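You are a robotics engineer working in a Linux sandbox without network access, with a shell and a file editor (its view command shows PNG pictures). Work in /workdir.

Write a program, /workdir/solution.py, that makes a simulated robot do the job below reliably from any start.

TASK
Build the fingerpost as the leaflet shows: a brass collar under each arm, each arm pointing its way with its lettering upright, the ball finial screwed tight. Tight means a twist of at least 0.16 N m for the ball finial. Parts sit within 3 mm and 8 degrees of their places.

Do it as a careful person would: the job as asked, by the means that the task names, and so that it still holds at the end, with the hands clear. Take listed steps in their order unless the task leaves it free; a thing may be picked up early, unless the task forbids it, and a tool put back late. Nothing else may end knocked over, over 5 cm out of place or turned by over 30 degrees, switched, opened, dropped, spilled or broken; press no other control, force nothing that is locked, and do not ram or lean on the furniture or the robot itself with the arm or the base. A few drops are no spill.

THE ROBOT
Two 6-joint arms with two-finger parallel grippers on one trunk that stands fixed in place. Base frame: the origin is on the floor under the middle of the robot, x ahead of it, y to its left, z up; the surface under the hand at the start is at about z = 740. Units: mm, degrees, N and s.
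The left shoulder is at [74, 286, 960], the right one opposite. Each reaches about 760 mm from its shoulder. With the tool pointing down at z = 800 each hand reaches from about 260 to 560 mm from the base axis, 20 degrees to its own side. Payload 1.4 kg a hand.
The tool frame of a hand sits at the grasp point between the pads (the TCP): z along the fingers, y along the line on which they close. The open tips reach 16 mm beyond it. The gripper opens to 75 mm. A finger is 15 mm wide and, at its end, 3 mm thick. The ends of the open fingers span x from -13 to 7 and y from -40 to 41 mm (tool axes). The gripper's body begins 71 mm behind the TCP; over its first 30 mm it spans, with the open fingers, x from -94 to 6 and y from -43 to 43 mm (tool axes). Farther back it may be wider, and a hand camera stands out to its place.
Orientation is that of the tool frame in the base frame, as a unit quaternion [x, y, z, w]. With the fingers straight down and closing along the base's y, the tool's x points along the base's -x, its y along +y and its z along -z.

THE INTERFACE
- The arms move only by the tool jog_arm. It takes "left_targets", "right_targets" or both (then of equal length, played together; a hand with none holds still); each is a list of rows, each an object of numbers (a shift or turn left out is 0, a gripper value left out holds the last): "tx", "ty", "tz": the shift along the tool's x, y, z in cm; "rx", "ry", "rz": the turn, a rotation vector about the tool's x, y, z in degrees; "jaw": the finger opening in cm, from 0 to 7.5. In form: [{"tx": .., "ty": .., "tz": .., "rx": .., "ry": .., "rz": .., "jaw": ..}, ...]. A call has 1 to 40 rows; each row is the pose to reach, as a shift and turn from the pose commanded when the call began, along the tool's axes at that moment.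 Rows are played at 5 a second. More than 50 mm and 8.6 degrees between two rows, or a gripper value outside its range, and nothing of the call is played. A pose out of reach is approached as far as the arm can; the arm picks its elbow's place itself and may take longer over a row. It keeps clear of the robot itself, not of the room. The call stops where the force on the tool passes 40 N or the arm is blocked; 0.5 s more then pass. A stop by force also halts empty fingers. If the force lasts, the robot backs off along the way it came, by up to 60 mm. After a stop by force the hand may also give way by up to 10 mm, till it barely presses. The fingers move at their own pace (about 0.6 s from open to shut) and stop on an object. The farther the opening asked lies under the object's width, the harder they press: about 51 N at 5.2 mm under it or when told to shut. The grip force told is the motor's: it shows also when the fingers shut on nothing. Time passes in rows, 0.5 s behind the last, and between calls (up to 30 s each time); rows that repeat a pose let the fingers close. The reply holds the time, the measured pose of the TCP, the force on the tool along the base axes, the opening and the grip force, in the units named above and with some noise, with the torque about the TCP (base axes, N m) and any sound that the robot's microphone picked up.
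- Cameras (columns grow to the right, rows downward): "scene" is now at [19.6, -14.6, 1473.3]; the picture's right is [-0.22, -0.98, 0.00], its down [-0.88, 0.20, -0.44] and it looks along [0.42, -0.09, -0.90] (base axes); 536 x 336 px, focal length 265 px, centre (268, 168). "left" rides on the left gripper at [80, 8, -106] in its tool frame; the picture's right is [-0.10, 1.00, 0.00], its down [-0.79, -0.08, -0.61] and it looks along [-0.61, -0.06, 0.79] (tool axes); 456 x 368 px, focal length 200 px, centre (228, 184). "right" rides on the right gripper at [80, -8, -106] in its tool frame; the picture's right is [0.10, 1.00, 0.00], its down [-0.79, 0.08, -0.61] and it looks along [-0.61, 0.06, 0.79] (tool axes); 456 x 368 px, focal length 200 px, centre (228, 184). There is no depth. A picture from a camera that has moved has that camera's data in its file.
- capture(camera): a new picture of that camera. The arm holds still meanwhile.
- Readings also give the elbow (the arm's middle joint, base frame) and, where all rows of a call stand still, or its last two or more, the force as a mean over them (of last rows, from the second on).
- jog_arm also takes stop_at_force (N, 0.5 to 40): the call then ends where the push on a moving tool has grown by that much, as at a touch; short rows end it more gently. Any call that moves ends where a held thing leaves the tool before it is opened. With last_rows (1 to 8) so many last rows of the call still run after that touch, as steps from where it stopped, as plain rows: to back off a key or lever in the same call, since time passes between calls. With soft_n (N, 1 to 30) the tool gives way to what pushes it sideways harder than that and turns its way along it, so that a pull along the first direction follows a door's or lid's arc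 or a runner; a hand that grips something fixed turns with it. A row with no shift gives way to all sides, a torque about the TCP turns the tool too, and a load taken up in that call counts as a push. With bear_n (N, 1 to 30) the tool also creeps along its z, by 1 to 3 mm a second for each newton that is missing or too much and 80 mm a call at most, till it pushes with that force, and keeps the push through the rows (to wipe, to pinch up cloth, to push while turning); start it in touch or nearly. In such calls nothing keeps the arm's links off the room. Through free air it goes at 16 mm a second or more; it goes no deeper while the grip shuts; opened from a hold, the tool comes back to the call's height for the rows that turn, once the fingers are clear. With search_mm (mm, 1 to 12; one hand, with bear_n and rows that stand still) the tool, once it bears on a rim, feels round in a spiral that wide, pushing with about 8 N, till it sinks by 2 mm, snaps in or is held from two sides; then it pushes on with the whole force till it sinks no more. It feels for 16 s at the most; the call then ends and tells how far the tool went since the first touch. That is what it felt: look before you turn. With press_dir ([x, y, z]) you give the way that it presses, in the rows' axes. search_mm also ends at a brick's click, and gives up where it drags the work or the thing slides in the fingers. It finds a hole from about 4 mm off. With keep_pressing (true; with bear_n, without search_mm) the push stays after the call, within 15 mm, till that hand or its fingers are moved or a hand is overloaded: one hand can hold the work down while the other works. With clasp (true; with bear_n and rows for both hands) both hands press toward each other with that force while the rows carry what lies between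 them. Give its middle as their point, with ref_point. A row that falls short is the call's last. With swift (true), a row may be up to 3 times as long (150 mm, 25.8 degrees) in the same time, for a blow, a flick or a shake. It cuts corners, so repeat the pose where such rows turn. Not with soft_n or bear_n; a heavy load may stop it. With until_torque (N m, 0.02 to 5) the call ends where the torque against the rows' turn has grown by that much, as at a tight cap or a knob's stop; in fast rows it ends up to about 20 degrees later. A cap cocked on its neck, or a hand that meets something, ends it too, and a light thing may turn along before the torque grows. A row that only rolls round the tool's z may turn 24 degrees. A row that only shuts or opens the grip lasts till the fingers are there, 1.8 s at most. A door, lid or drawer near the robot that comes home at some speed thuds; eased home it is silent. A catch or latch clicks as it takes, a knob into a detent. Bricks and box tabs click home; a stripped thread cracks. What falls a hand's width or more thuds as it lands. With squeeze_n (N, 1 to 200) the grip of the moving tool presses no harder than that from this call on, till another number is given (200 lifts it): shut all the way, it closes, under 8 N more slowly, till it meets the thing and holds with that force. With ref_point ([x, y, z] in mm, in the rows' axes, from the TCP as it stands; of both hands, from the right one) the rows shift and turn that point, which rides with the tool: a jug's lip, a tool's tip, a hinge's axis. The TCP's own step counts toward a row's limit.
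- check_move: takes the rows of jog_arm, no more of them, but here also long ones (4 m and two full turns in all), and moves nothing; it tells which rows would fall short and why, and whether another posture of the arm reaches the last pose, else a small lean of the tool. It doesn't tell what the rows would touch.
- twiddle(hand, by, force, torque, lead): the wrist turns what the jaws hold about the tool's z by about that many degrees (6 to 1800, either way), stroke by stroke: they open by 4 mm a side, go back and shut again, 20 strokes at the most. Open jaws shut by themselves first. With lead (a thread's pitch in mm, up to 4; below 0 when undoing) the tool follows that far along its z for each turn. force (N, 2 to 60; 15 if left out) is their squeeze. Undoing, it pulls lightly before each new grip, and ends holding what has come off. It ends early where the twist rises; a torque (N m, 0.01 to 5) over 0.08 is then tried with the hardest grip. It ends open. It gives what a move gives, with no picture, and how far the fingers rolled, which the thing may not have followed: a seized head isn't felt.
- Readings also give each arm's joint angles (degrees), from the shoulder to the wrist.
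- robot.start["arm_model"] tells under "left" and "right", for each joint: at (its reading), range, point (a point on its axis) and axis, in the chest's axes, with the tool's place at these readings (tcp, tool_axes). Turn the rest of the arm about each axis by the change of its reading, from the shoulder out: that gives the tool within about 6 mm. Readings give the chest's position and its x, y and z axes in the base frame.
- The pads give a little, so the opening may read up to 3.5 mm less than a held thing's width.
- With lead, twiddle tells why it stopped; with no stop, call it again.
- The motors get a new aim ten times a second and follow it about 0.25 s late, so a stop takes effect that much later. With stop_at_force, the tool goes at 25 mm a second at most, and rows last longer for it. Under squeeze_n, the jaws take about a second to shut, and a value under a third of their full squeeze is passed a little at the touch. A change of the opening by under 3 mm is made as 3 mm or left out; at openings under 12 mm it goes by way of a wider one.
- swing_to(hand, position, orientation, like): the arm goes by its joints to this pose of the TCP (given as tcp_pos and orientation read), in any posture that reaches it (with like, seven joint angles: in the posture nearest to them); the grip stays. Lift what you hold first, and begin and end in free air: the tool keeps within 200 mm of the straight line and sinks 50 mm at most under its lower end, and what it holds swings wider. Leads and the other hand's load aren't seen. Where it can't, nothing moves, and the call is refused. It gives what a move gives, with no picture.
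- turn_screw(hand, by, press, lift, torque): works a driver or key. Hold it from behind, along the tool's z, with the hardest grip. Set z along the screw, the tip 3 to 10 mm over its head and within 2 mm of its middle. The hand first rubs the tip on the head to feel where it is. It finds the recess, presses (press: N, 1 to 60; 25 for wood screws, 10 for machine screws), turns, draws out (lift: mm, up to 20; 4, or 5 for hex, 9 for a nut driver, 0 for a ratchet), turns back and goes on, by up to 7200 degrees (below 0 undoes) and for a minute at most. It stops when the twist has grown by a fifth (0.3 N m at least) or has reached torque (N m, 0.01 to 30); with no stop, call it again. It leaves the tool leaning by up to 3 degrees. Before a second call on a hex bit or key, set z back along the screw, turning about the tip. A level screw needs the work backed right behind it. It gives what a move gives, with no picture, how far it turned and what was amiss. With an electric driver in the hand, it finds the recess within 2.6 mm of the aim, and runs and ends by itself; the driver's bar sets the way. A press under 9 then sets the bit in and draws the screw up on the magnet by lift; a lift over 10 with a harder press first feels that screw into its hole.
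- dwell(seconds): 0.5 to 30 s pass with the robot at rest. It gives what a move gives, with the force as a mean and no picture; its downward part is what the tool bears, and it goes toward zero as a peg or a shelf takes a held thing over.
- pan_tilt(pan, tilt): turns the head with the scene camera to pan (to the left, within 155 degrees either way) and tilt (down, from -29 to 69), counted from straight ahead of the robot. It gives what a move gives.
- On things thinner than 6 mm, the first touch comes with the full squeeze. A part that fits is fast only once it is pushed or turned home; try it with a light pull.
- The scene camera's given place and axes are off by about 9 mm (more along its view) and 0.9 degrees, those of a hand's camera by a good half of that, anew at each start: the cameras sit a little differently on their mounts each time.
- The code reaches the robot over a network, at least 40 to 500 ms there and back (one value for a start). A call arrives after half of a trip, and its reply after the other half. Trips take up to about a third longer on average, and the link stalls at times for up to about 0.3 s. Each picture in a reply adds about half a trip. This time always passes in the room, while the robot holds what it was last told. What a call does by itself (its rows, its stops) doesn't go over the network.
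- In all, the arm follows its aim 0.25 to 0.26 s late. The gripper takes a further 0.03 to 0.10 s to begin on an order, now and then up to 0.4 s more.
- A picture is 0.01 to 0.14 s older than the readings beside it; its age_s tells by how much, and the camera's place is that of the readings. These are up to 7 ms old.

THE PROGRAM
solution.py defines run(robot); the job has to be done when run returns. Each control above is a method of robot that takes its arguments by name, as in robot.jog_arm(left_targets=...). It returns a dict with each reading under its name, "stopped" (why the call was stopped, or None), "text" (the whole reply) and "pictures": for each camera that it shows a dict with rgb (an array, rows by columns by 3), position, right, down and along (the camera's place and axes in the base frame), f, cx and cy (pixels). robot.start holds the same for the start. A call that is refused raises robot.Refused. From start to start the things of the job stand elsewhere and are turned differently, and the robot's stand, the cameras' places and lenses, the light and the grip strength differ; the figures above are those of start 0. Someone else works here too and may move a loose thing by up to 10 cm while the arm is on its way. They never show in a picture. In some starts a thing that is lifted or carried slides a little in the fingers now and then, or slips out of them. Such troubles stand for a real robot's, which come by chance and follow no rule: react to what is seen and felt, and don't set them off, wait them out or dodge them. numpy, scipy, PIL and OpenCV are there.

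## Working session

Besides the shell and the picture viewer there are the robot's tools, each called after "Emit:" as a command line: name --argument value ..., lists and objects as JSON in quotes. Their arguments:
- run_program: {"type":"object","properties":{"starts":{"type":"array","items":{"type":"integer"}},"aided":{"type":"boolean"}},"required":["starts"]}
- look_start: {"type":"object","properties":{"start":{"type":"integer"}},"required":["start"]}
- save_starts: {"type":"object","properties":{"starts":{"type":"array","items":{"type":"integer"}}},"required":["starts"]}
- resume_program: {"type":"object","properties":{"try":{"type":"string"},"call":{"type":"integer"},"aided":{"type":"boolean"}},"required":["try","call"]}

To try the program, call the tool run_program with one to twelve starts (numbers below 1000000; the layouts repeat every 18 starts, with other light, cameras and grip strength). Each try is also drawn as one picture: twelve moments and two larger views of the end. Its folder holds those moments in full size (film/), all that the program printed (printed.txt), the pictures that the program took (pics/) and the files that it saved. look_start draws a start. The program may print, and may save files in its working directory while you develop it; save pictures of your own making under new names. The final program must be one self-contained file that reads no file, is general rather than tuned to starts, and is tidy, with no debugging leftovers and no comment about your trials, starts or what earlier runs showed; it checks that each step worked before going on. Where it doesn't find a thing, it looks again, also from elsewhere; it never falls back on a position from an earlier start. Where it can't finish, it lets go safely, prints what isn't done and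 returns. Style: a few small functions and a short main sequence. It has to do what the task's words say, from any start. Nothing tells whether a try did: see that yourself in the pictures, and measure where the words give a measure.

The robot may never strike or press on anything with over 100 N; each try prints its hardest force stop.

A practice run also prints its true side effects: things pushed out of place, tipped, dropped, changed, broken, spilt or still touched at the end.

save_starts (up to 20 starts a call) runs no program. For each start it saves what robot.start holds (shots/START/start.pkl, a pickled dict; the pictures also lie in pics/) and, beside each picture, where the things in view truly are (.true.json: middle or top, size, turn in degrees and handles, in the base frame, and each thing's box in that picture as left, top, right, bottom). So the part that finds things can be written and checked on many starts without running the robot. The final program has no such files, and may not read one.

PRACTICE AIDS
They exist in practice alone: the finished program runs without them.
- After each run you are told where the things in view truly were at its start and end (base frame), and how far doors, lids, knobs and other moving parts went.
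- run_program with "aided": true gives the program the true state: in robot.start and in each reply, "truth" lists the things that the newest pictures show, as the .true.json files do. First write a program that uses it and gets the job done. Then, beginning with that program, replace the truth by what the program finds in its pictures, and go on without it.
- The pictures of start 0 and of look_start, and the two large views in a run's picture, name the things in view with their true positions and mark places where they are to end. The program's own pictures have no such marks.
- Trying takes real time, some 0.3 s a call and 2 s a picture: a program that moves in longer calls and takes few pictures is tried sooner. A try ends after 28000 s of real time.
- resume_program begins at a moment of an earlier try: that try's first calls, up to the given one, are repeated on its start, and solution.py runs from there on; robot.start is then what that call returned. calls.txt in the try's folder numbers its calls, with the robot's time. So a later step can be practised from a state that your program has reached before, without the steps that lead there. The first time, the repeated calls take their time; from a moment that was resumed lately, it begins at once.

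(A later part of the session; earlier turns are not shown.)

Emit:
run_program --starts '[0]' --aided true

```text
start 0: the program ran to its end; ended at 11 s after 18 calls; force stops 0; side effects: none; picture: runs/003_start0/film.png
truly, at the start (base frame, mm): iron signpost foot middle [417.0, -120.0, 762.0], turned 105.0 degrees; square post middle [388.0, -340.0, 758.0], turned 90.0 degrees; brass collar middle [491.0, -276.0, 746.0], turned 131.0 degrees; blue sign arm middle [436.0, 268.0, 757.0], turned -94.0 degrees; brass collar middle [298.0, -470.0, 750.0], turned 90.0 degrees; yellow sign arm middle [263.0, 279.0, 757.0], turned -94.0 degrees; brass collar middle [388.0, -410.0, 750.0], turned 90.0 degrees; green sign arm middle [646.0, 355.0, 753.0], turned 60.0 degrees; brass collar middle [388.0, -470.0, 750.0], turned 90.0 degrees; red sign arm middle [321.0, 275.0, 757.0], turned -94.0 degrees; brass collar middle [495.0, -374.0, 750.0], turned -175.0 degrees; white sign arm middle [379.0, 271.0, 757.0], turned -94.0 degrees; ball finial middle [514.0, -483.0, 759.0], turned 48.0 degrees; collar tray middle [388.0, -405.0, 746.0], turned -90.0 degrees; sign arm tray middle [379.0, 270.0, 746.0], turned -94.0 degrees; fingerpost leaflet middle [701.0, -101.0, 873.0], turned -98.0 degrees
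truly, at the end (base frame, mm): iron signpost foot middle [417.0, -120.0, 762.0], turned 105.0 degrees; square post middle [388.0, -340.0, 758.0], turned 90.0 degrees; brass collar middle [491.0, -276.0, 746.0], turned 131.0 degrees; blue sign arm middle [436.0, 268.0, 757.0], turned -94.0 degrees; brass collar middle [298.0, -470.0, 750.0], turned 90.0 degrees; yellow sign arm middle [263.0, 279.0, 757.0], turned -94.0 degrees; brass collar middle [388.0, -410.0, 750.0], turned 90.0 degrees; green sign arm middle [646.0, 355.0, 753.0], turned 60.0 degrees; brass collar middle [388.0, -470.0, 750.0], turned 90.0 degrees; red sign arm middle [321.0, 275.0, 757.0], turned -94.0 degrees; brass collar middle [495.0, -374.0, 750.0], turned -175.0 degrees; white sign arm middle [379.0, 271.0, 757.0], turned -94.0 degrees; ball finial middle [514.0, -483.0, 759.0], turned 48.0 degrees; collar tray middle [388.0, -405.0, 746.0], turned -90.0 degrees; sign arm tray middle [379.0, 270.0, 746.0], turned -94.0 degrees; orange t-shirt middle [547.0, -690.0, 775.0], its own corners (two of the hem, then the upper outer ends) [[466.0, -685.0, 742.0], [542.0, -667.0, 741.0], [563.0, -788.0, 741.0], [486.0, -617.0, 743.0]], the middle of its top edge [639.0, -743.0, 742.0], 17% lying open
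', 'head pan, tilt', 'truth', 'pictures']) []
time: 8.3
left_tcp_pos: [301.5, 381.6, 999.1]
left_orientation: [-0.002, 1.0, 0.004, 0.0]
left_contact_force: [2.1, 0.7, 1.1]
left_moment: [0.08, -0.05, 0.0]
left_gripper_width: 75.0
left_finger_force: 0.1
left_joint angles: [-15.8, 5.4, 0.0, 94.6, 79.9, 90.4, -15.6]
left_elbow: [103.0, 312.0, 1222.9]
right_tcp_pos: [578.7, -18.2, 887.0]
right_orientation: [-0.001, 0.906, 0.002, 0.423]
right_contact_force: [7.3, 4.8, 0.0]
right_moment: [0.03, -0.02, 0.07]
right_gripper_width: 75.0
right_finger_force: 0.0
right_joint angles: [33.8, 45.7, 0.0, 72.9, 16.6, 114.9, 23.3]
right_elbow: [234.1, -184.1, 1144.2]
right joints allow a turn about the tool's z of: [90.0, -140.0]
chest position: [-0.1, -0.0, 960.2]
chest axes: [[1.0, 0.0, 0.0], [0.0, 1.0, 0.0], [0.0, 0.0, 1.0]]
head pan, tilt: [-12.6, 64.2] dict_keys(['stopped', 'text', 'time', 'left_tcp_pos', 'left_orientation', 'left_contact_force', 'left_moment', 'left_gripper_width', 'left_finger_force', 'left_joint angles', 'left_elbow', 'right_tcp_pos', 'right_orientation', 'right_contact_force', 'right_moment', 'right_gripper_width', 'right_finger_force', 'right_joint angles', 'right_elbow', "right joints allow a turn about the tool's z of", 'chest position', 'chest axes', 'head pan, tilt', 'truth', 'pictures']) []
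time: 9.6
left_tcp_pos: [301.3, 381.3, 999.1]
left_orientation: [-0.001, 1.0, 0.004, -0.001]
left_contact_force: [2.5, -0.1, 1.1]
left_moment: [0.07, 0.0, 0.05]
left_gripper_width: 75.0
left_finger_force: 0.0
left_joint angles: [-15.8, 5.4, 0.0, 94.6, 80.0, 90.4, -15.6]
left_elbow: [103.0, 312.0, 1222.9]
right_tcp_pos: [352.4, -399.5, 999.7]
right_orientation: [-0.002, 1.0, -0.003, 0.0]
right_contact_force: [-1.3, 0.6, -0.7]
right_moment: [-0.12, -0.03, -0.04]
right_gripper_width: 75.0
right_finger_force: 0.1
right_joint angles: [-16.3, 17.6, 0.0, 79.8, 82.6, 90.3, -16.5]
right_elbow: [155.8, -328.1, 1212.2]
chest position: [-0.1, -0.0, 960.2]
chest axes: [[1.0, -0.0002, 0.0], [0.0002, 1.0, 0.0], [0.0, 0.0, 1.0]]
head pan, tilt: [-12.6, 64.2] dict_keys(['stopped', 'text', 'time', 'left_tcp_pos', 'left_orientation', 'left_contact_force', 'left_moment', 'left_gripper_width', 'left_finger_force', 'left_joint angles', 'left_elbow', 'right_tcp_pos', 'right_orientation', 'right_contact_force', 'right_moment', 'right_gripper_width', 'right_finger_force', 'right_joint angles', 'right_elbow', 'chest position', 'chest axes', 'head pan, tilt', 'truth', 'pictures']) []
```

```bash
cd /workdir; ls -R runs/003_start0 | head -70; head -c 1800 runs/003_start0/printed.txt; cat runs/003_start0/calls.txt | cut -c1-200; python -c "
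import cv2,glob,numpy as np
f=sorted(glob.glob('runs/003_start0/pics/*right.png'))[-6:]
ims=[cv2.imread(x) for x in f]
cv2.imwrite('dev/v.png',np.vstack([np.hstack(ims[0::2]),np.hstack(ims[1::2])]))"
```

```text
runs/003_start0:
calls.txt
film
film.png
pics
printed.txt
solution.py

runs/003_start0/film:
00_0s.png
01_0s.png
02_2s.png
03_2s.png
04_2s.png
05_7s.png
06_7s.png
07_11s.png
08_11s.png
09_11s.png
10_11s.png
11_11s.png

runs/003_start0/pics:
000_left.json
000_left.png
000_right.json
000_right.png
000_scene.json
000_scene.png
002_scene.json
002_scene.png
004_right.json
004_right.png
006_right.json
006_right.png
008_right.json
008_right.png
010_right.json
010_right.png
012_right.json
012_right.png
015_right.json
015_right.png
019_scene.json
019_scene.png
/workdir/runs/003_start0 ['.link', 'solution.py', 'printed.txt', 'pics'] ['Refused', 'start']
dict_keys(['stopped', 'text', 'time', 'left_tcp_pos', 'left_orientation', 'left_contact_force', 'left_moment', 'left_gripper_width', 'left_finger_force', 'left_joint angles', 'left_elbow', 'right_tcp_pos', 'right_orientation', 'right_contact_force', 'right_moment', 'right_gripper_width', 'right_finger_force', 'right_joint angles', 'right_elbow', 'chest position', 'chest axes', 'head pan, tilt', 'truth', 'pictures', 'arm_model'])
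time: 1.4
left_tcp_pos: [302.5, 381.4, 999.8]
left_orientation: [-0.001, 1.0, 0.004, 0.002]
left_contact_force: [2.0, 0.1, 0.5]
left_moment: [0.07, -0.04, 0.05]
left_gripper_width: 75.0
left_finger_force: 0.1
left_joint angles: [-15.7, 5.5, 0.0, 94.3, 79.9, 90.4, -15.5]
left_elbow: [103.0, 312.0, 1222.9]
right_tcp_pos: [360.6, -228.3, 965.4]
right_orientation: [0.0, 1.0, 0.002, -0.002]
right_contact_force: [-0.4, 1.0, 0.9]
right_moment: [-0.01, 0.05, 0.03]
right_gripper_width: 75.0
right_finger_force: 0.1
right_joint angles: [11.6, 17.7, 0.0, 87.4, 75.0, 89.8, 11.7]
right_elbow: [157.9, -280.0, 1212.1]
chest position: [-0.1, 0.1, 960.2]
chest axes: [[1.0, 0.0001, 0.0], [-0.0001, 1.0, 0.0], [0.0, 0.0, 1.0]]
head pan, tilt: [-12.6, 64.2] dict_keys(['stopped', 'text', 'time', 'left_tcp_pos', 'left_orientation', 'left_contact_force', 'left_moment', 'left_gripper_width', 'left_finger_force', 'left_joint angles', 'left_elbow', 'right_tcp_pos', 'right_orientation', 'right_contact_force', 'right_moment', 'right_gripper_width', 'right_finger_force', 'right_joint angles', 'right_elbow', 'chest position', 'chest axes', 'head pan, tilt', 'truth', 'pictures']) []
taken dict_keys(['stopped', 'text', 'taken', 'truth', 'pictures'])
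time: 2.6
left_tcp_pos: [302.3, 381.81 1.4 s swing_to
2 1.5 s capture
3 2.6 s swing_to
4 2.7 s capture
5 3.8 s swing_to
6 3.8 s capture
7 5.1 s swing_to
8 5.1 s capture
9 6.3 s swing_to
10 6.3 s capture
11 6.5 s capture
12 7.4 s swing_to
13 7.5 s capture
14 8.3 s jog_arm
15 9.6 s swing_to
16 10.9 s pan_tilt
17 11.0 s capture
```

View /workdir/dev/v.png

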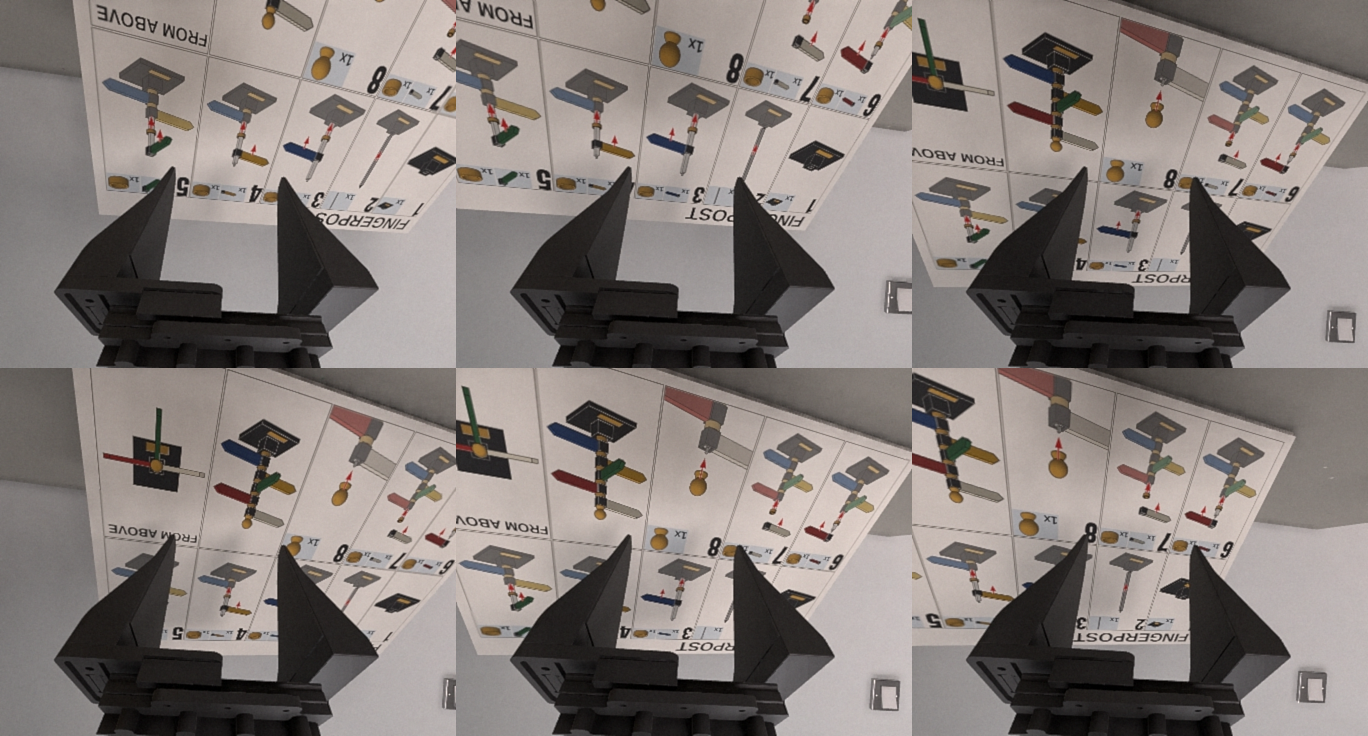

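View /workdir/runs/003_start0/film.png

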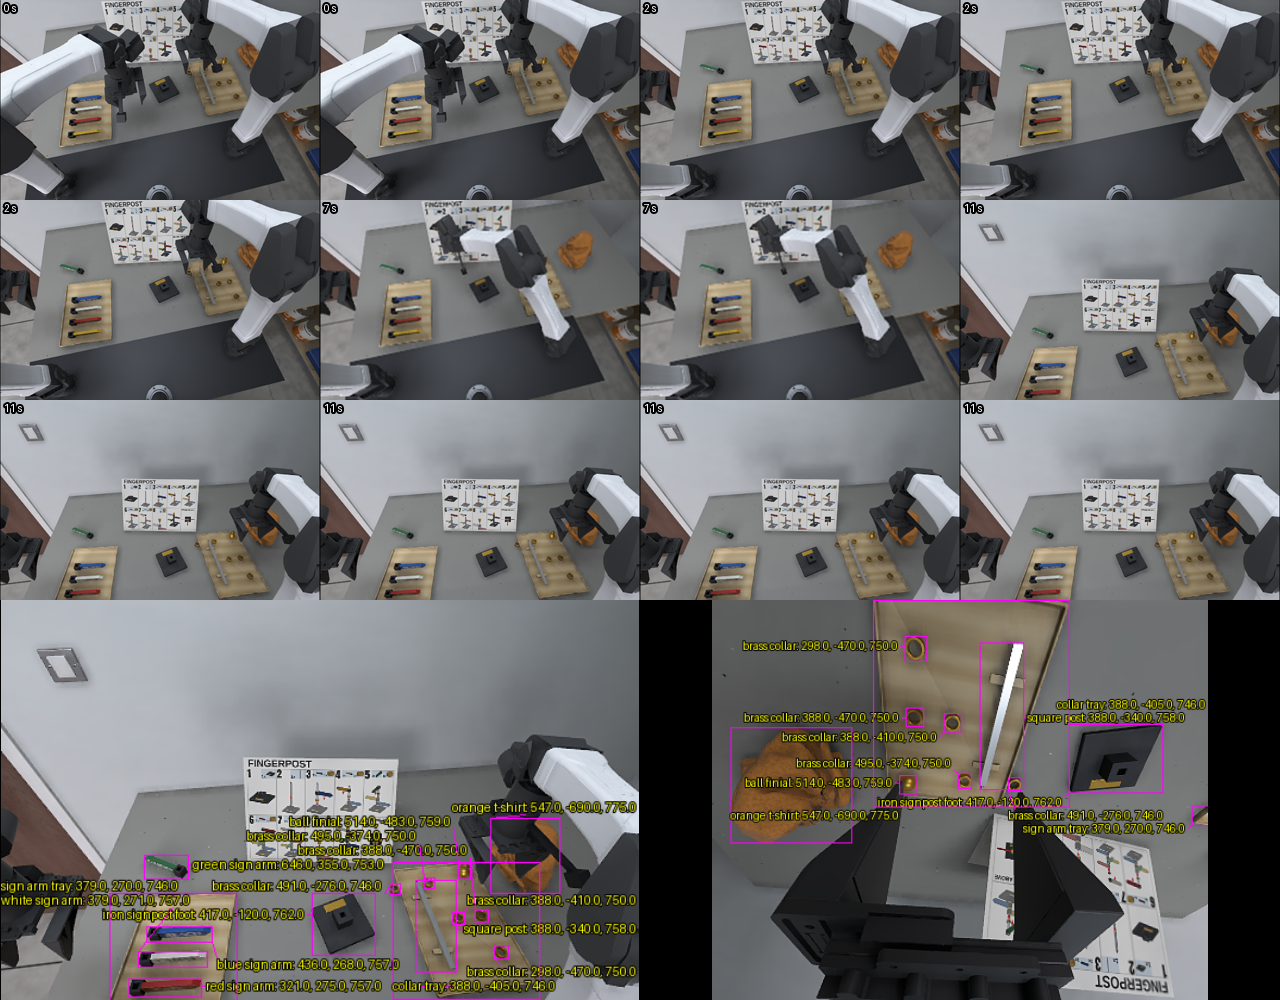

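```bash
cd /workdir; python -c "
import cv2,glob,numpy as np
f=sorted(glob.glob('runs/003_start0/pics/*right.png'))[-6:]
ims=[cv2.imread(x)[::-1,::-1] for x in f]
def z(im,x0,y0,x1,y1,s): return cv2.resize(np.clip(im[y0:y1,x0:x1]*1.35,0,255).astype('u1'),None,fx=s,fy=s,interpolation=cv2.INTER_CUBIC)
a=z(ims[1],0,150,456,368,3); b=z(ims[3],0,170,456,368,3); c=z(ims[5],0,170,456,368,3)
cv2.imwrite('dev/v.png',np.vstack([a,b,c]))"
```

```text
(no output)
```

View /workdir/dev/v.png

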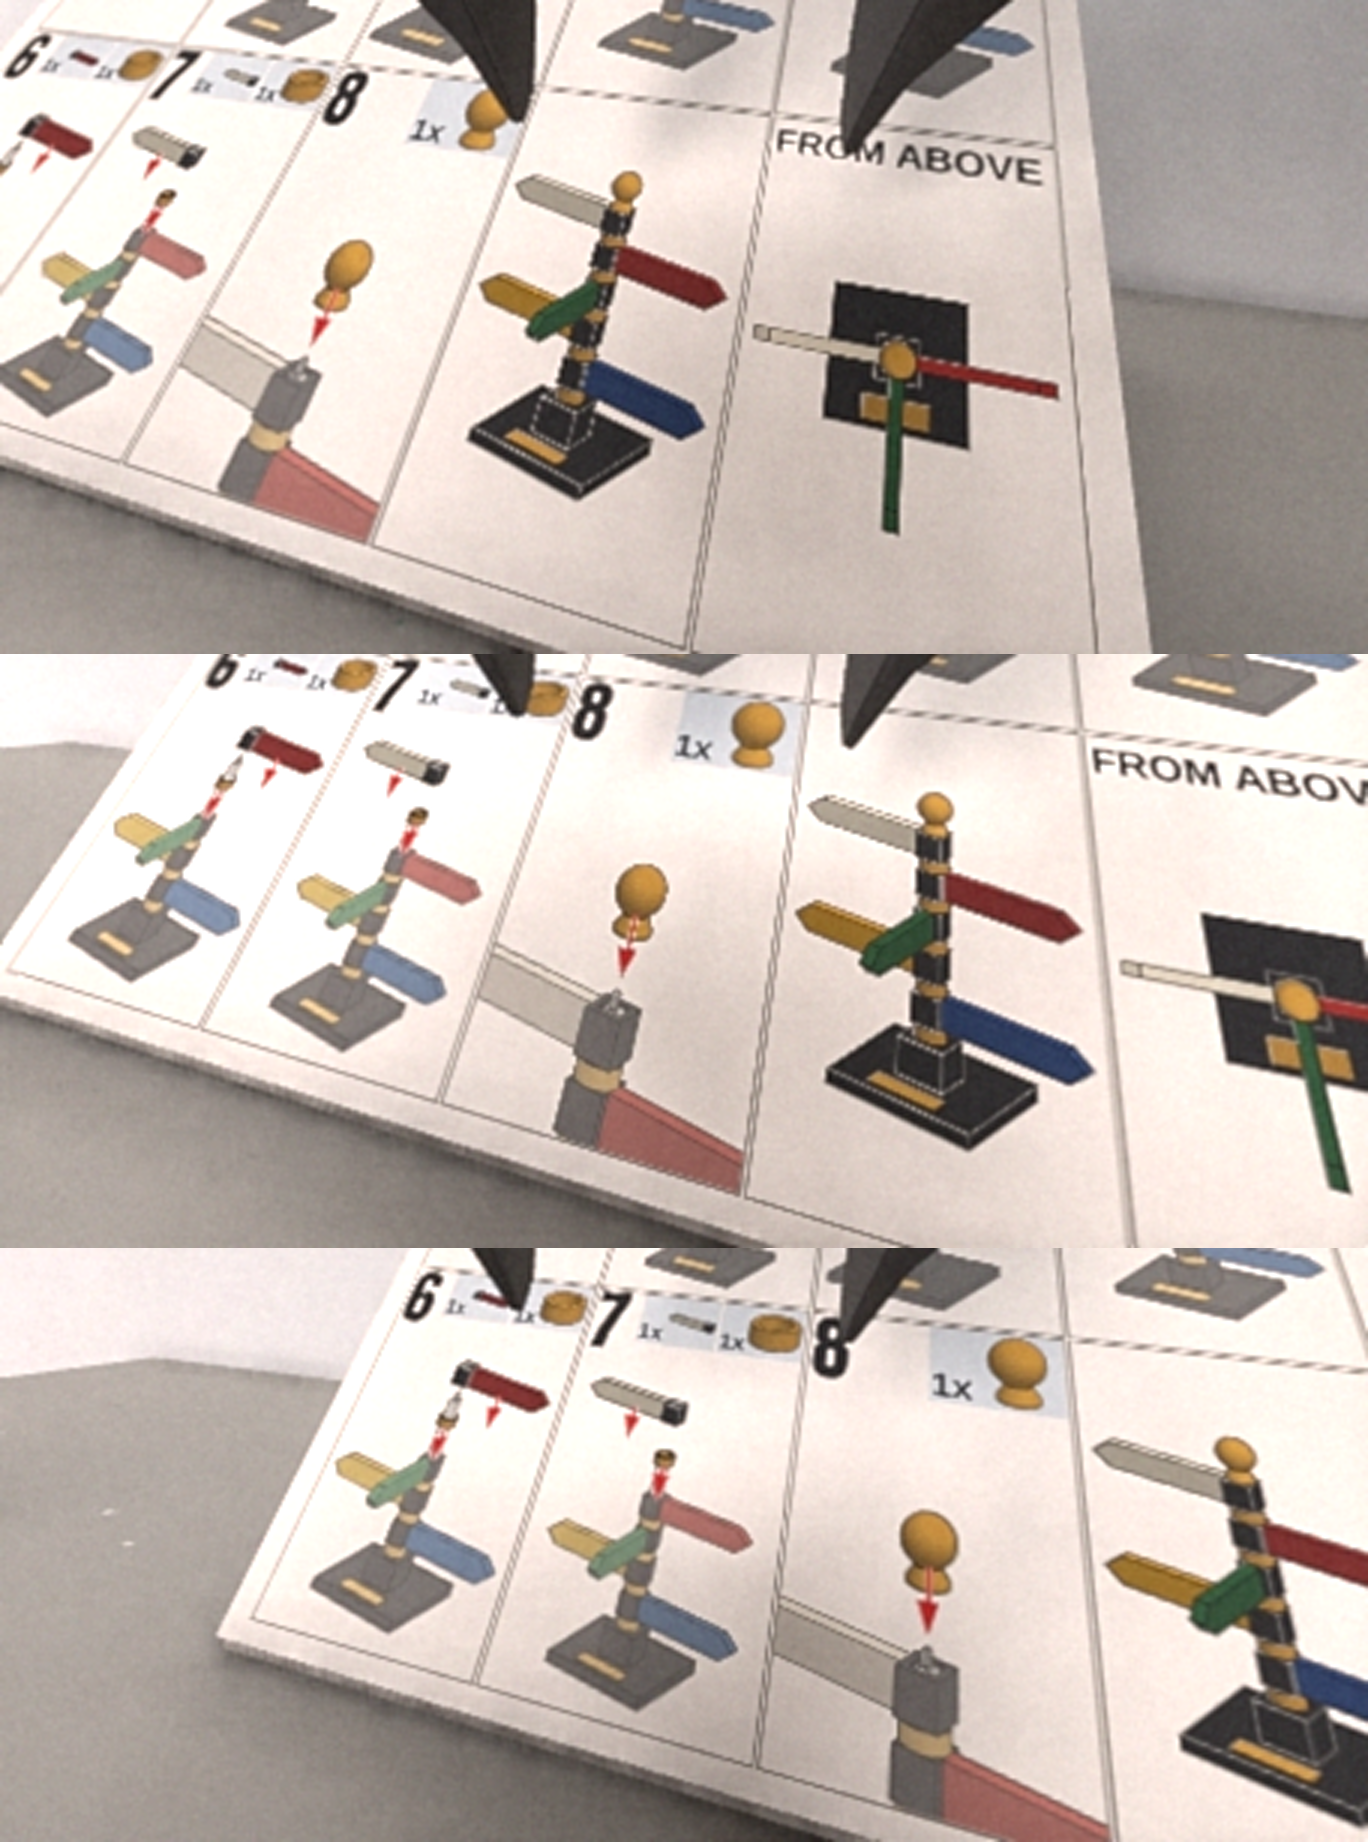

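```bash
cd /workdir; cat > solution.py <<'E'
import numpy as np, os, pickle
from scipy.spatial.transform import Rotation as Rot
DOWN=np.diag([-1.,1,-1])
def Rz(a): return Rot.from_euler('z',a,degrees=True).as_matrix()
def Ry(a): return Rot.from_euler('y',a,degrees=True).as_matrix()
def run(robot):
    def go(h,p,R):
        try:
            r=robot.swing_to(hand=h,position=[float(v) for v in p],orientation=Rot.from_matrix(R).as_quat().tolist())
            robot.dwell(seconds=0.5)
            robot.capture(camera=h)
        except robot.Refused as e:
            print('refused',p,e)
    go('left',[330,320,800],DOWN)
    go('left',[400,320,800],DOWN)
    go('left',[470,320,800],DOWN)
    go('left',[400,320,880],DOWN)
    go('left',[380,270,790],Ry(-45)@DOWN)
    go('left',[640,350,790],Ry(-30)@DOWN)
    go('left',[400,320,980],DOWN)
    go('right',[460,-120,820],DOWN)
    go('right',[430,-120,810],Ry(-40)@DOWN)
    go('right',[530,-340,800],DOWN)
    go('right',[530,-340,790],Rz(50)@Ry(-40)@DOWN)
    go('right',[320,-340,800],DOWN)
    go('right',[430,-440,800],DOWN)
    go('right',[560,-480,800],DOWN)
    go('right',[540,-480,800],Ry(-40)@DOWN)
    go('right',[500,-400,900],DOWN)
    for y in (-170,-100,-30):
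        go('right',[640,y,1020],Ry(-70)@DOWN)
E
```

```text
(no output)
```

Emit:
run_program --starts '[0]' --aided true

```text
start 0: the program ran to its end; ended at 43 s after 55 calls; force stops 0; side effects: none; picture: runs/004_start0/film.png
truly, at the start (base frame, mm): iron signpost foot middle [417.0, -120.0, 762.0], turned 105.0 degrees; square post middle [388.0, -340.0, 758.0], turned 90.0 degrees; brass collar middle [491.0, -276.0, 746.0], turned 131.0 degrees; blue sign arm middle [436.0, 268.0, 757.0], turned -94.0 degrees; brass collar middle [298.0, -470.0, 750.0], turned 90.0 degrees; yellow sign arm middle [263.0, 279.0, 757.0], turned -94.0 degrees; brass collar middle [388.0, -410.0, 750.0], turned 90.0 degrees; green sign arm middle [646.0, 355.0, 753.0], turned 60.0 degrees; brass collar middle [388.0, -470.0, 750.0], turned 90.0 degrees; red sign arm middle [321.0, 275.0, 757.0], turned -94.0 degrees; brass collar middle [495.0, -374.0, 750.0], turned -175.0 degrees; white sign arm middle [379.0, 271.0, 757.0], turned -94.0 degrees; ball finial middle [514.0, -483.0, 759.0], turned 48.0 degrees; collar tray middle [388.0, -405.0, 746.0], turned -90.0 degrees; sign arm tray middle [379.0, 270.0, 746.0], turned -94.0 degrees; fingerpost leaflet middle [701.0, -101.0, 873.0], turned -98.0 degrees
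truly, at the end (base frame, mm): iron signpost foot middle [417.0, -120.0, 762.0], turned 105.0 degrees; square post middle [388.0, -340.0, 758.0], turned 90.0 degrees; brass collar middle [491.0, -276.0, 746.0], turned 131.0 degrees; blue sign arm middle [436.0, 268.0, 757.0], turned -94.0 degrees; yellow sign arm middle [263.0, 279.0, 757.0], turned -94.0 degrees; green sign arm middle [646.0, 355.0, 753.0], turned 60.0 degrees; red sign arm middle [321.0, 275.0, 757.0], turned -94.0 degrees; white sign arm middle [379.0, 271.0, 757.0], turned -94.0 degrees; fingerpost leaflet middle [701.0, -101.0, 873.0], turned -98.0 degrees; sign arm tray middle [379.0, 270.0, 746.0], turned -94.0 degrees
refused [560, -480, 800] it found no way there; nothing moved
```

```bash
cd /workdir; cat > dev/mont.py <<'E'
import cv2,glob,numpy as np,sys,os
# mont.py out cols scale [crop=x0,y0,x1,y1] files...
out,cols,s=sys.argv[1],int(sys.argv[2]),float(sys.argv[3]); fs=sys.argv[4:]
crop=None;gain=1
while '=' in fs[0]:
    k,v=fs[0].split('='); fs=fs[1:]
    if k=='crop': crop=[int(x) for x in v.split(',')]
    if k=='gamma': gain=float(v)
ims=[]
for f in fs:
    im=cv2.imread(f)
    if crop: im=im[crop[1]:crop[3],crop[0]:crop[2]]
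    if gain!=1: im=(255*(im/255.)**gain).astype('u1')
    im=cv2.resize(im,None,fx=s,fy=s,interpolation=cv2.INTER_CUBIC if s>1 else cv2.INTER_AREA)
    cv2.putText(im,os.path.basename(f)[:-4],(3,14),0,0.5,(0,255,255),1)
    ims.append(im)
H=max(i.shape[0] for i in ims);W=max(i.shape[1] for i in ims)
ims=[cv2.copyMakeBorder(i,0,H-i.shape[0],0,W-i.shape[1],0) for i in ims]
while len(ims)%cols: ims.append(ims[0]*0)
cv2.imwrite(out,np.vstack([np.hstack(ims[i:i+cols]) for i in range(0,len(ims),cols)]))
E
f=($(ls runs/004_start0/pics/*.png | grep -v 000_)); python dev/mont.py dev/v.png 2 2 crop=0,0,456,270 gamma=0.7 ${f[@]:0:6};  python dev/mont.py dev/v2.png 2 2 crop=0,0,456,270 gamma=0.7 ${f[@]:7:8}; python dev/mont.py dev/v3.png 2 1.7 ${f[@]:15:2}
```

```text
(no output)
```

View /workdir/dev/v.png

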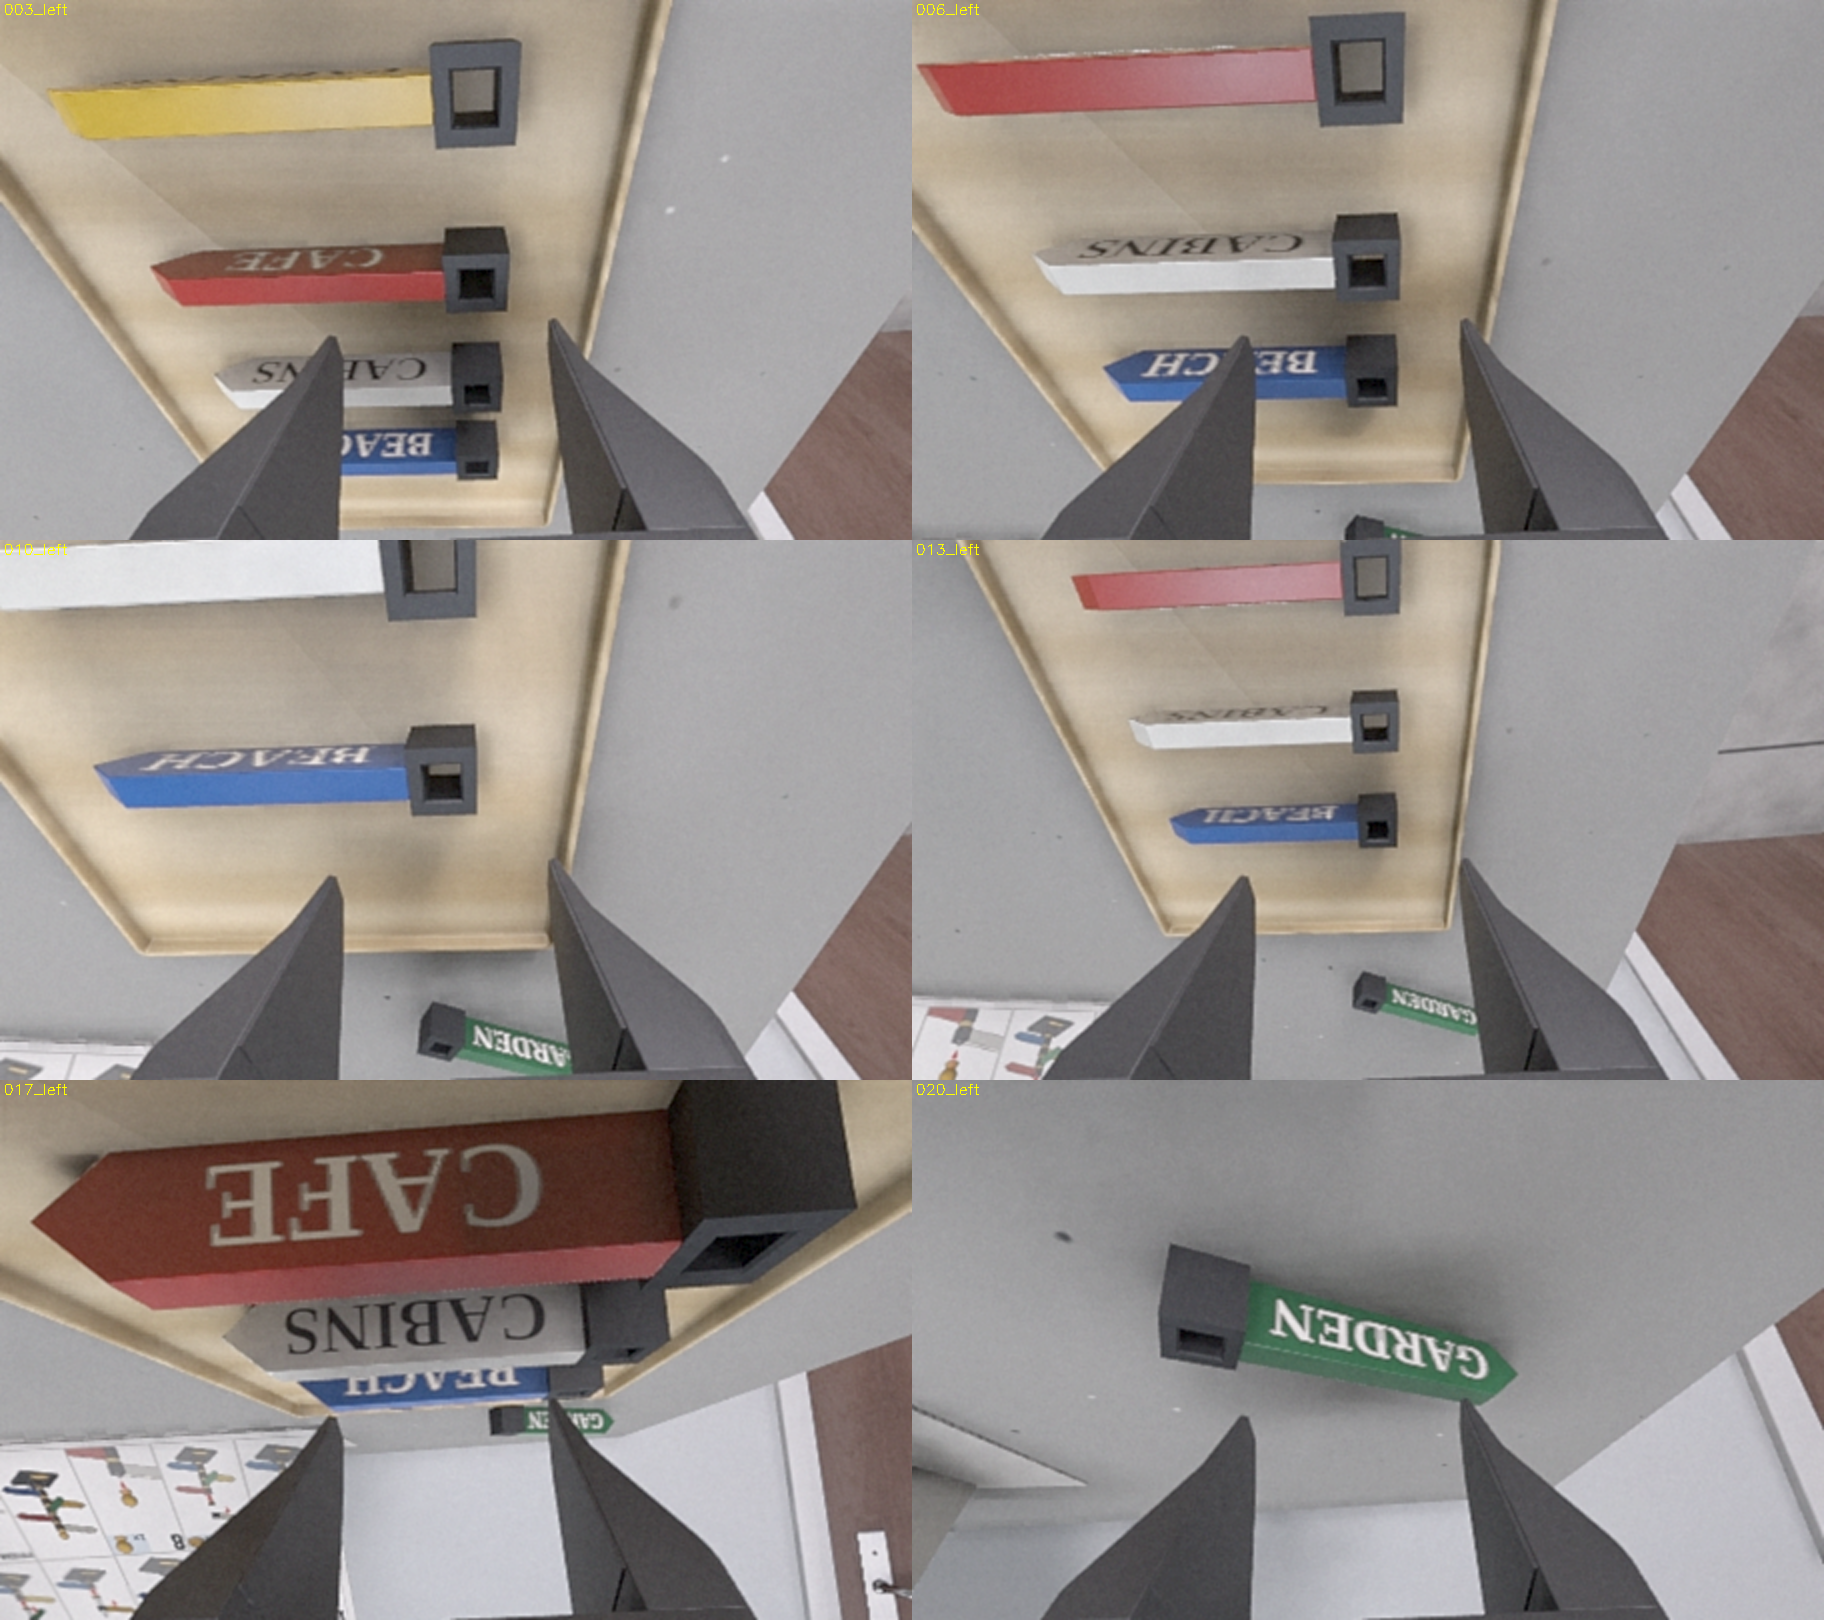

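View /workdir/dev/v2.png

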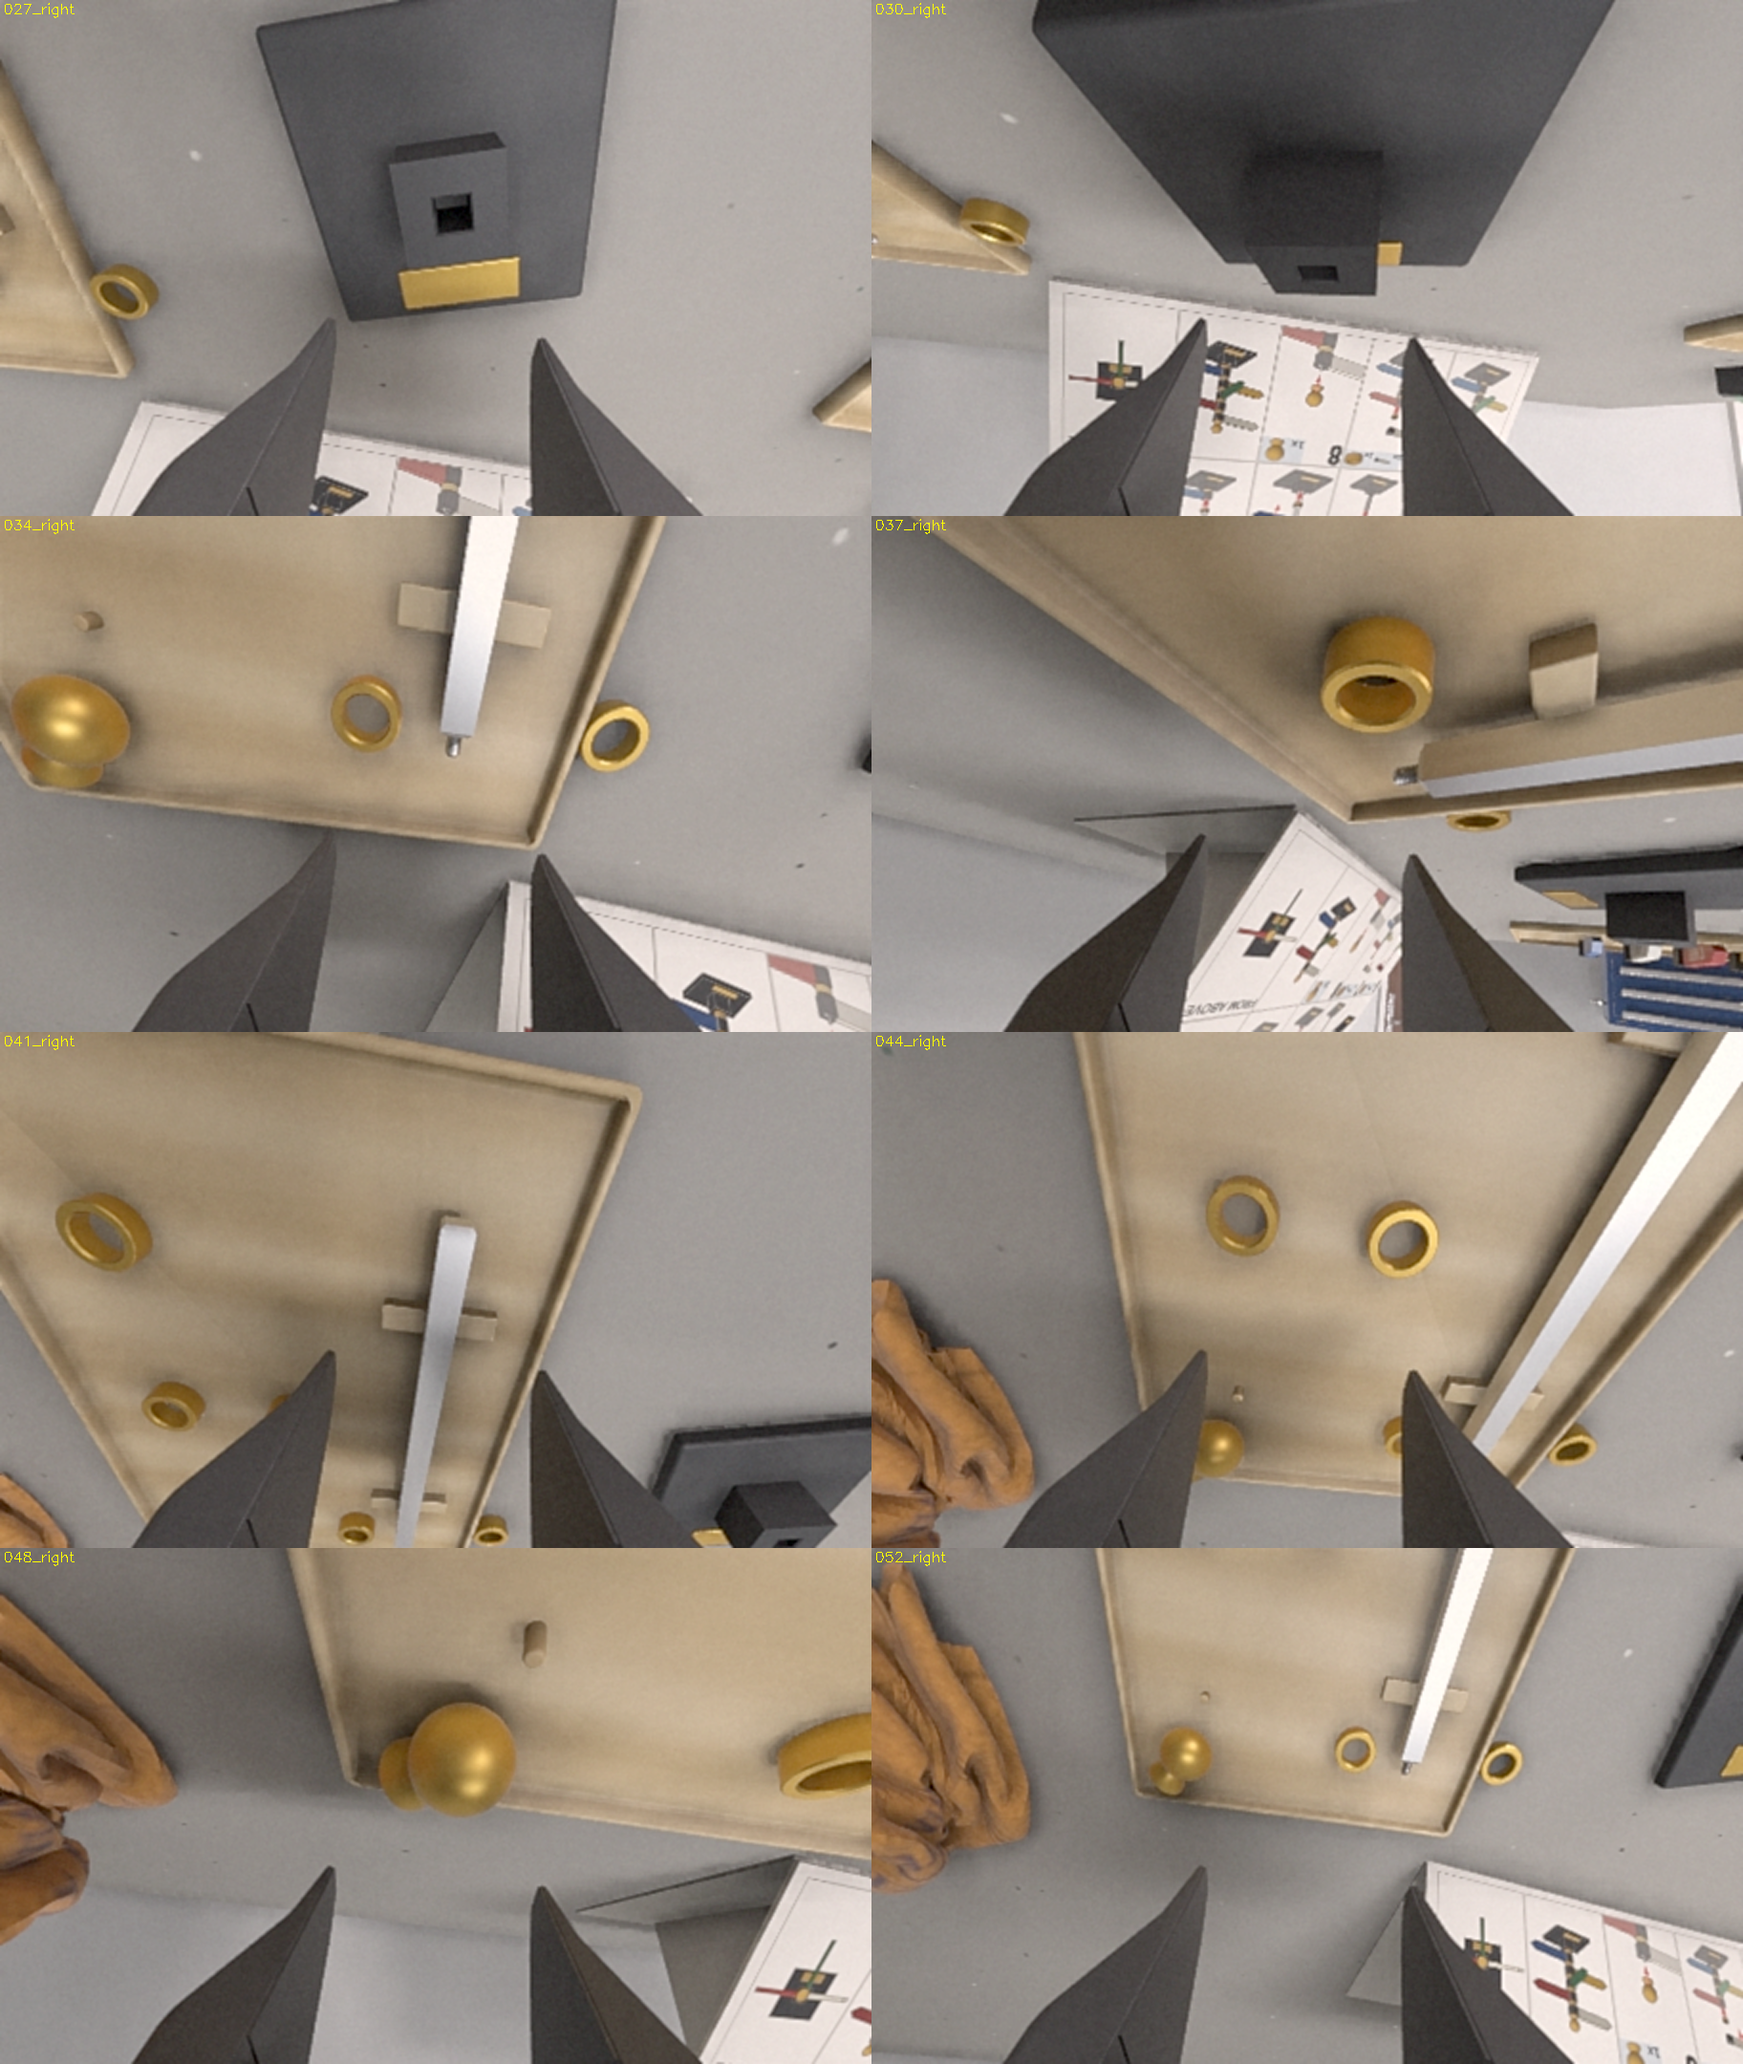

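```bash
cd /workdir; cat > dev/base.py <<'E'
import numpy as np, pickle, time, json
from scipy.spatial.transform import Rotation as Rot
DOWN=np.diag([-1.,1,-1])
def Rz(a): return Rot.from_euler('z',a,degrees=True).as_matrix()
def Ry(a): return Rot.from_euler('y',a,degrees=True).as_matrix()
def Rx(a): return Rot.from_euler('x',a,degrees=True).as_matrix()
def rv(R): return np.degrees(Rot.from_matrix(R).as_rotvec())
def rm(v): return Rot.from_rotvec(np.radians(v)).as_matrix()
def pose(r,h): return np.array(r[h+'_tcp_pos'],float),Rot.from_quat(r[h+'_orientation']).as_matrix()
def ik(h,p,R):
    s=1 if h=='left' else -1
    W=np.asarray(p)+R@[-44.2,0,-166.3]-[60,300*s,960]
    az=np.arctan2(W[1],W[0]); u=np.array([np.cos(az),np.sin(az),0]); n=np.array([-u[1],u[0],0])
    z=R[:,2]; side=np.arcsin(z@n); pitch=np.arctan2(z@u,z[2])%(2*np.pi)
    a=np.array([np.hypot(W[0],W[1])-20-74*np.sin(pitch),W[2]-74*np.cos(pitch)]); d=np.hypot(*a)
    if d>516: return None
    j2=np.arctan2(a[0],a[1])-np.arccos((264**2+d*d-252.2**2)/(2*264*d))
    bend=np.pi-np.arccos((264**2+252.2**2-d*d)/(2*264*252.2))
    x0=u*np.cos(pitch)-np.array([0,0,1])*np.sin(pitch)
    j6=np.arctan2(np.cross(x0,R[:,0])@z,x0@R[:,0])
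    q=np.degrees([az,j2,bend,pitch-j2-bend,side,j6]); q[2]+=13.77; q[3]-=13.77
    return q,d
def ok(h,p,R):
    k=ik(h,p,R)
    return k is not None and k[1]<508 and abs(k[0][3])<85 and abs(k[0][4])<85 and abs(k[0][5])<115
E
cat > solution.py <<'E'
import sys; sys.path.insert(0,'/workdir/dev')
from base import *
def run(robot):
    log=[]; t0=time.time()
    rng=np.random.default_rng(1)
    def go(h,p,R):
        return robot.swing_to(hand=h,position=[float(v) for v in p],orientation=Rot.from_matrix(R).as_quat().tolist())
    for h,s in (('left',1),('right',-1)):
        o='right' if s==1 else 'left'
        go(o,[250,-s*520,1000],Rz(-s*40)@DOWN)
        n=0
        while n<22:
            p=rng.uniform([300,-50 if s==1 else -400,870],[560,400 if s==1 else 50,1020])
            R=Rz(np.degrees(np.arctan2(p[1]-300*s,p[0]-60)))@Ry(rng.uniform(-25,15))@Rx(rng.uniform(-15,15))@Rz(rng.uniform(-100,100))@DOWN
            if not ok(h,p,R): continue
            cam=p+R@[80,0,-106]; d=R@[-.3,0,.95]; g=cam+d*(740-cam[2])/d[2]
            if not(330<g[0]<560 and abs(g[1])<380): continue
            try: go(h,p,R)
            except robot.Refused as e: print('ref',e); continue
            r=robot.dwell(seconds=0.5); c=robot.capture(camera=h); n+=1
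            log.append((h,p,R,r,c))
        print(h,time.time()-t0,r['time'], np.round(ik(h,*pose(r,h))[0],1), r[h+'_joint angles'])
    pickle.dump((robot.start,log),open('log.pkl','wb'))
    h='right'; go(h,[400,-100,1000],DOWN); r=robot.dwell(seconds=1); p0,R0=pose(r,h); print(p0)
    for ax in ('tx','ty','tz'):
        out=[]
        for st in [1]*6+[-1]*9+[1]*3:
            r=robot.jog_arm(right_targets=[{ax:st*0.1}]); p,R=pose(r,h); out.append(R0.T@(p-p0))
        print(ax,np.round(out,1).T.tolist())
    print(time.time()-t0,r['time'])
E
```

```text
(no output)
```

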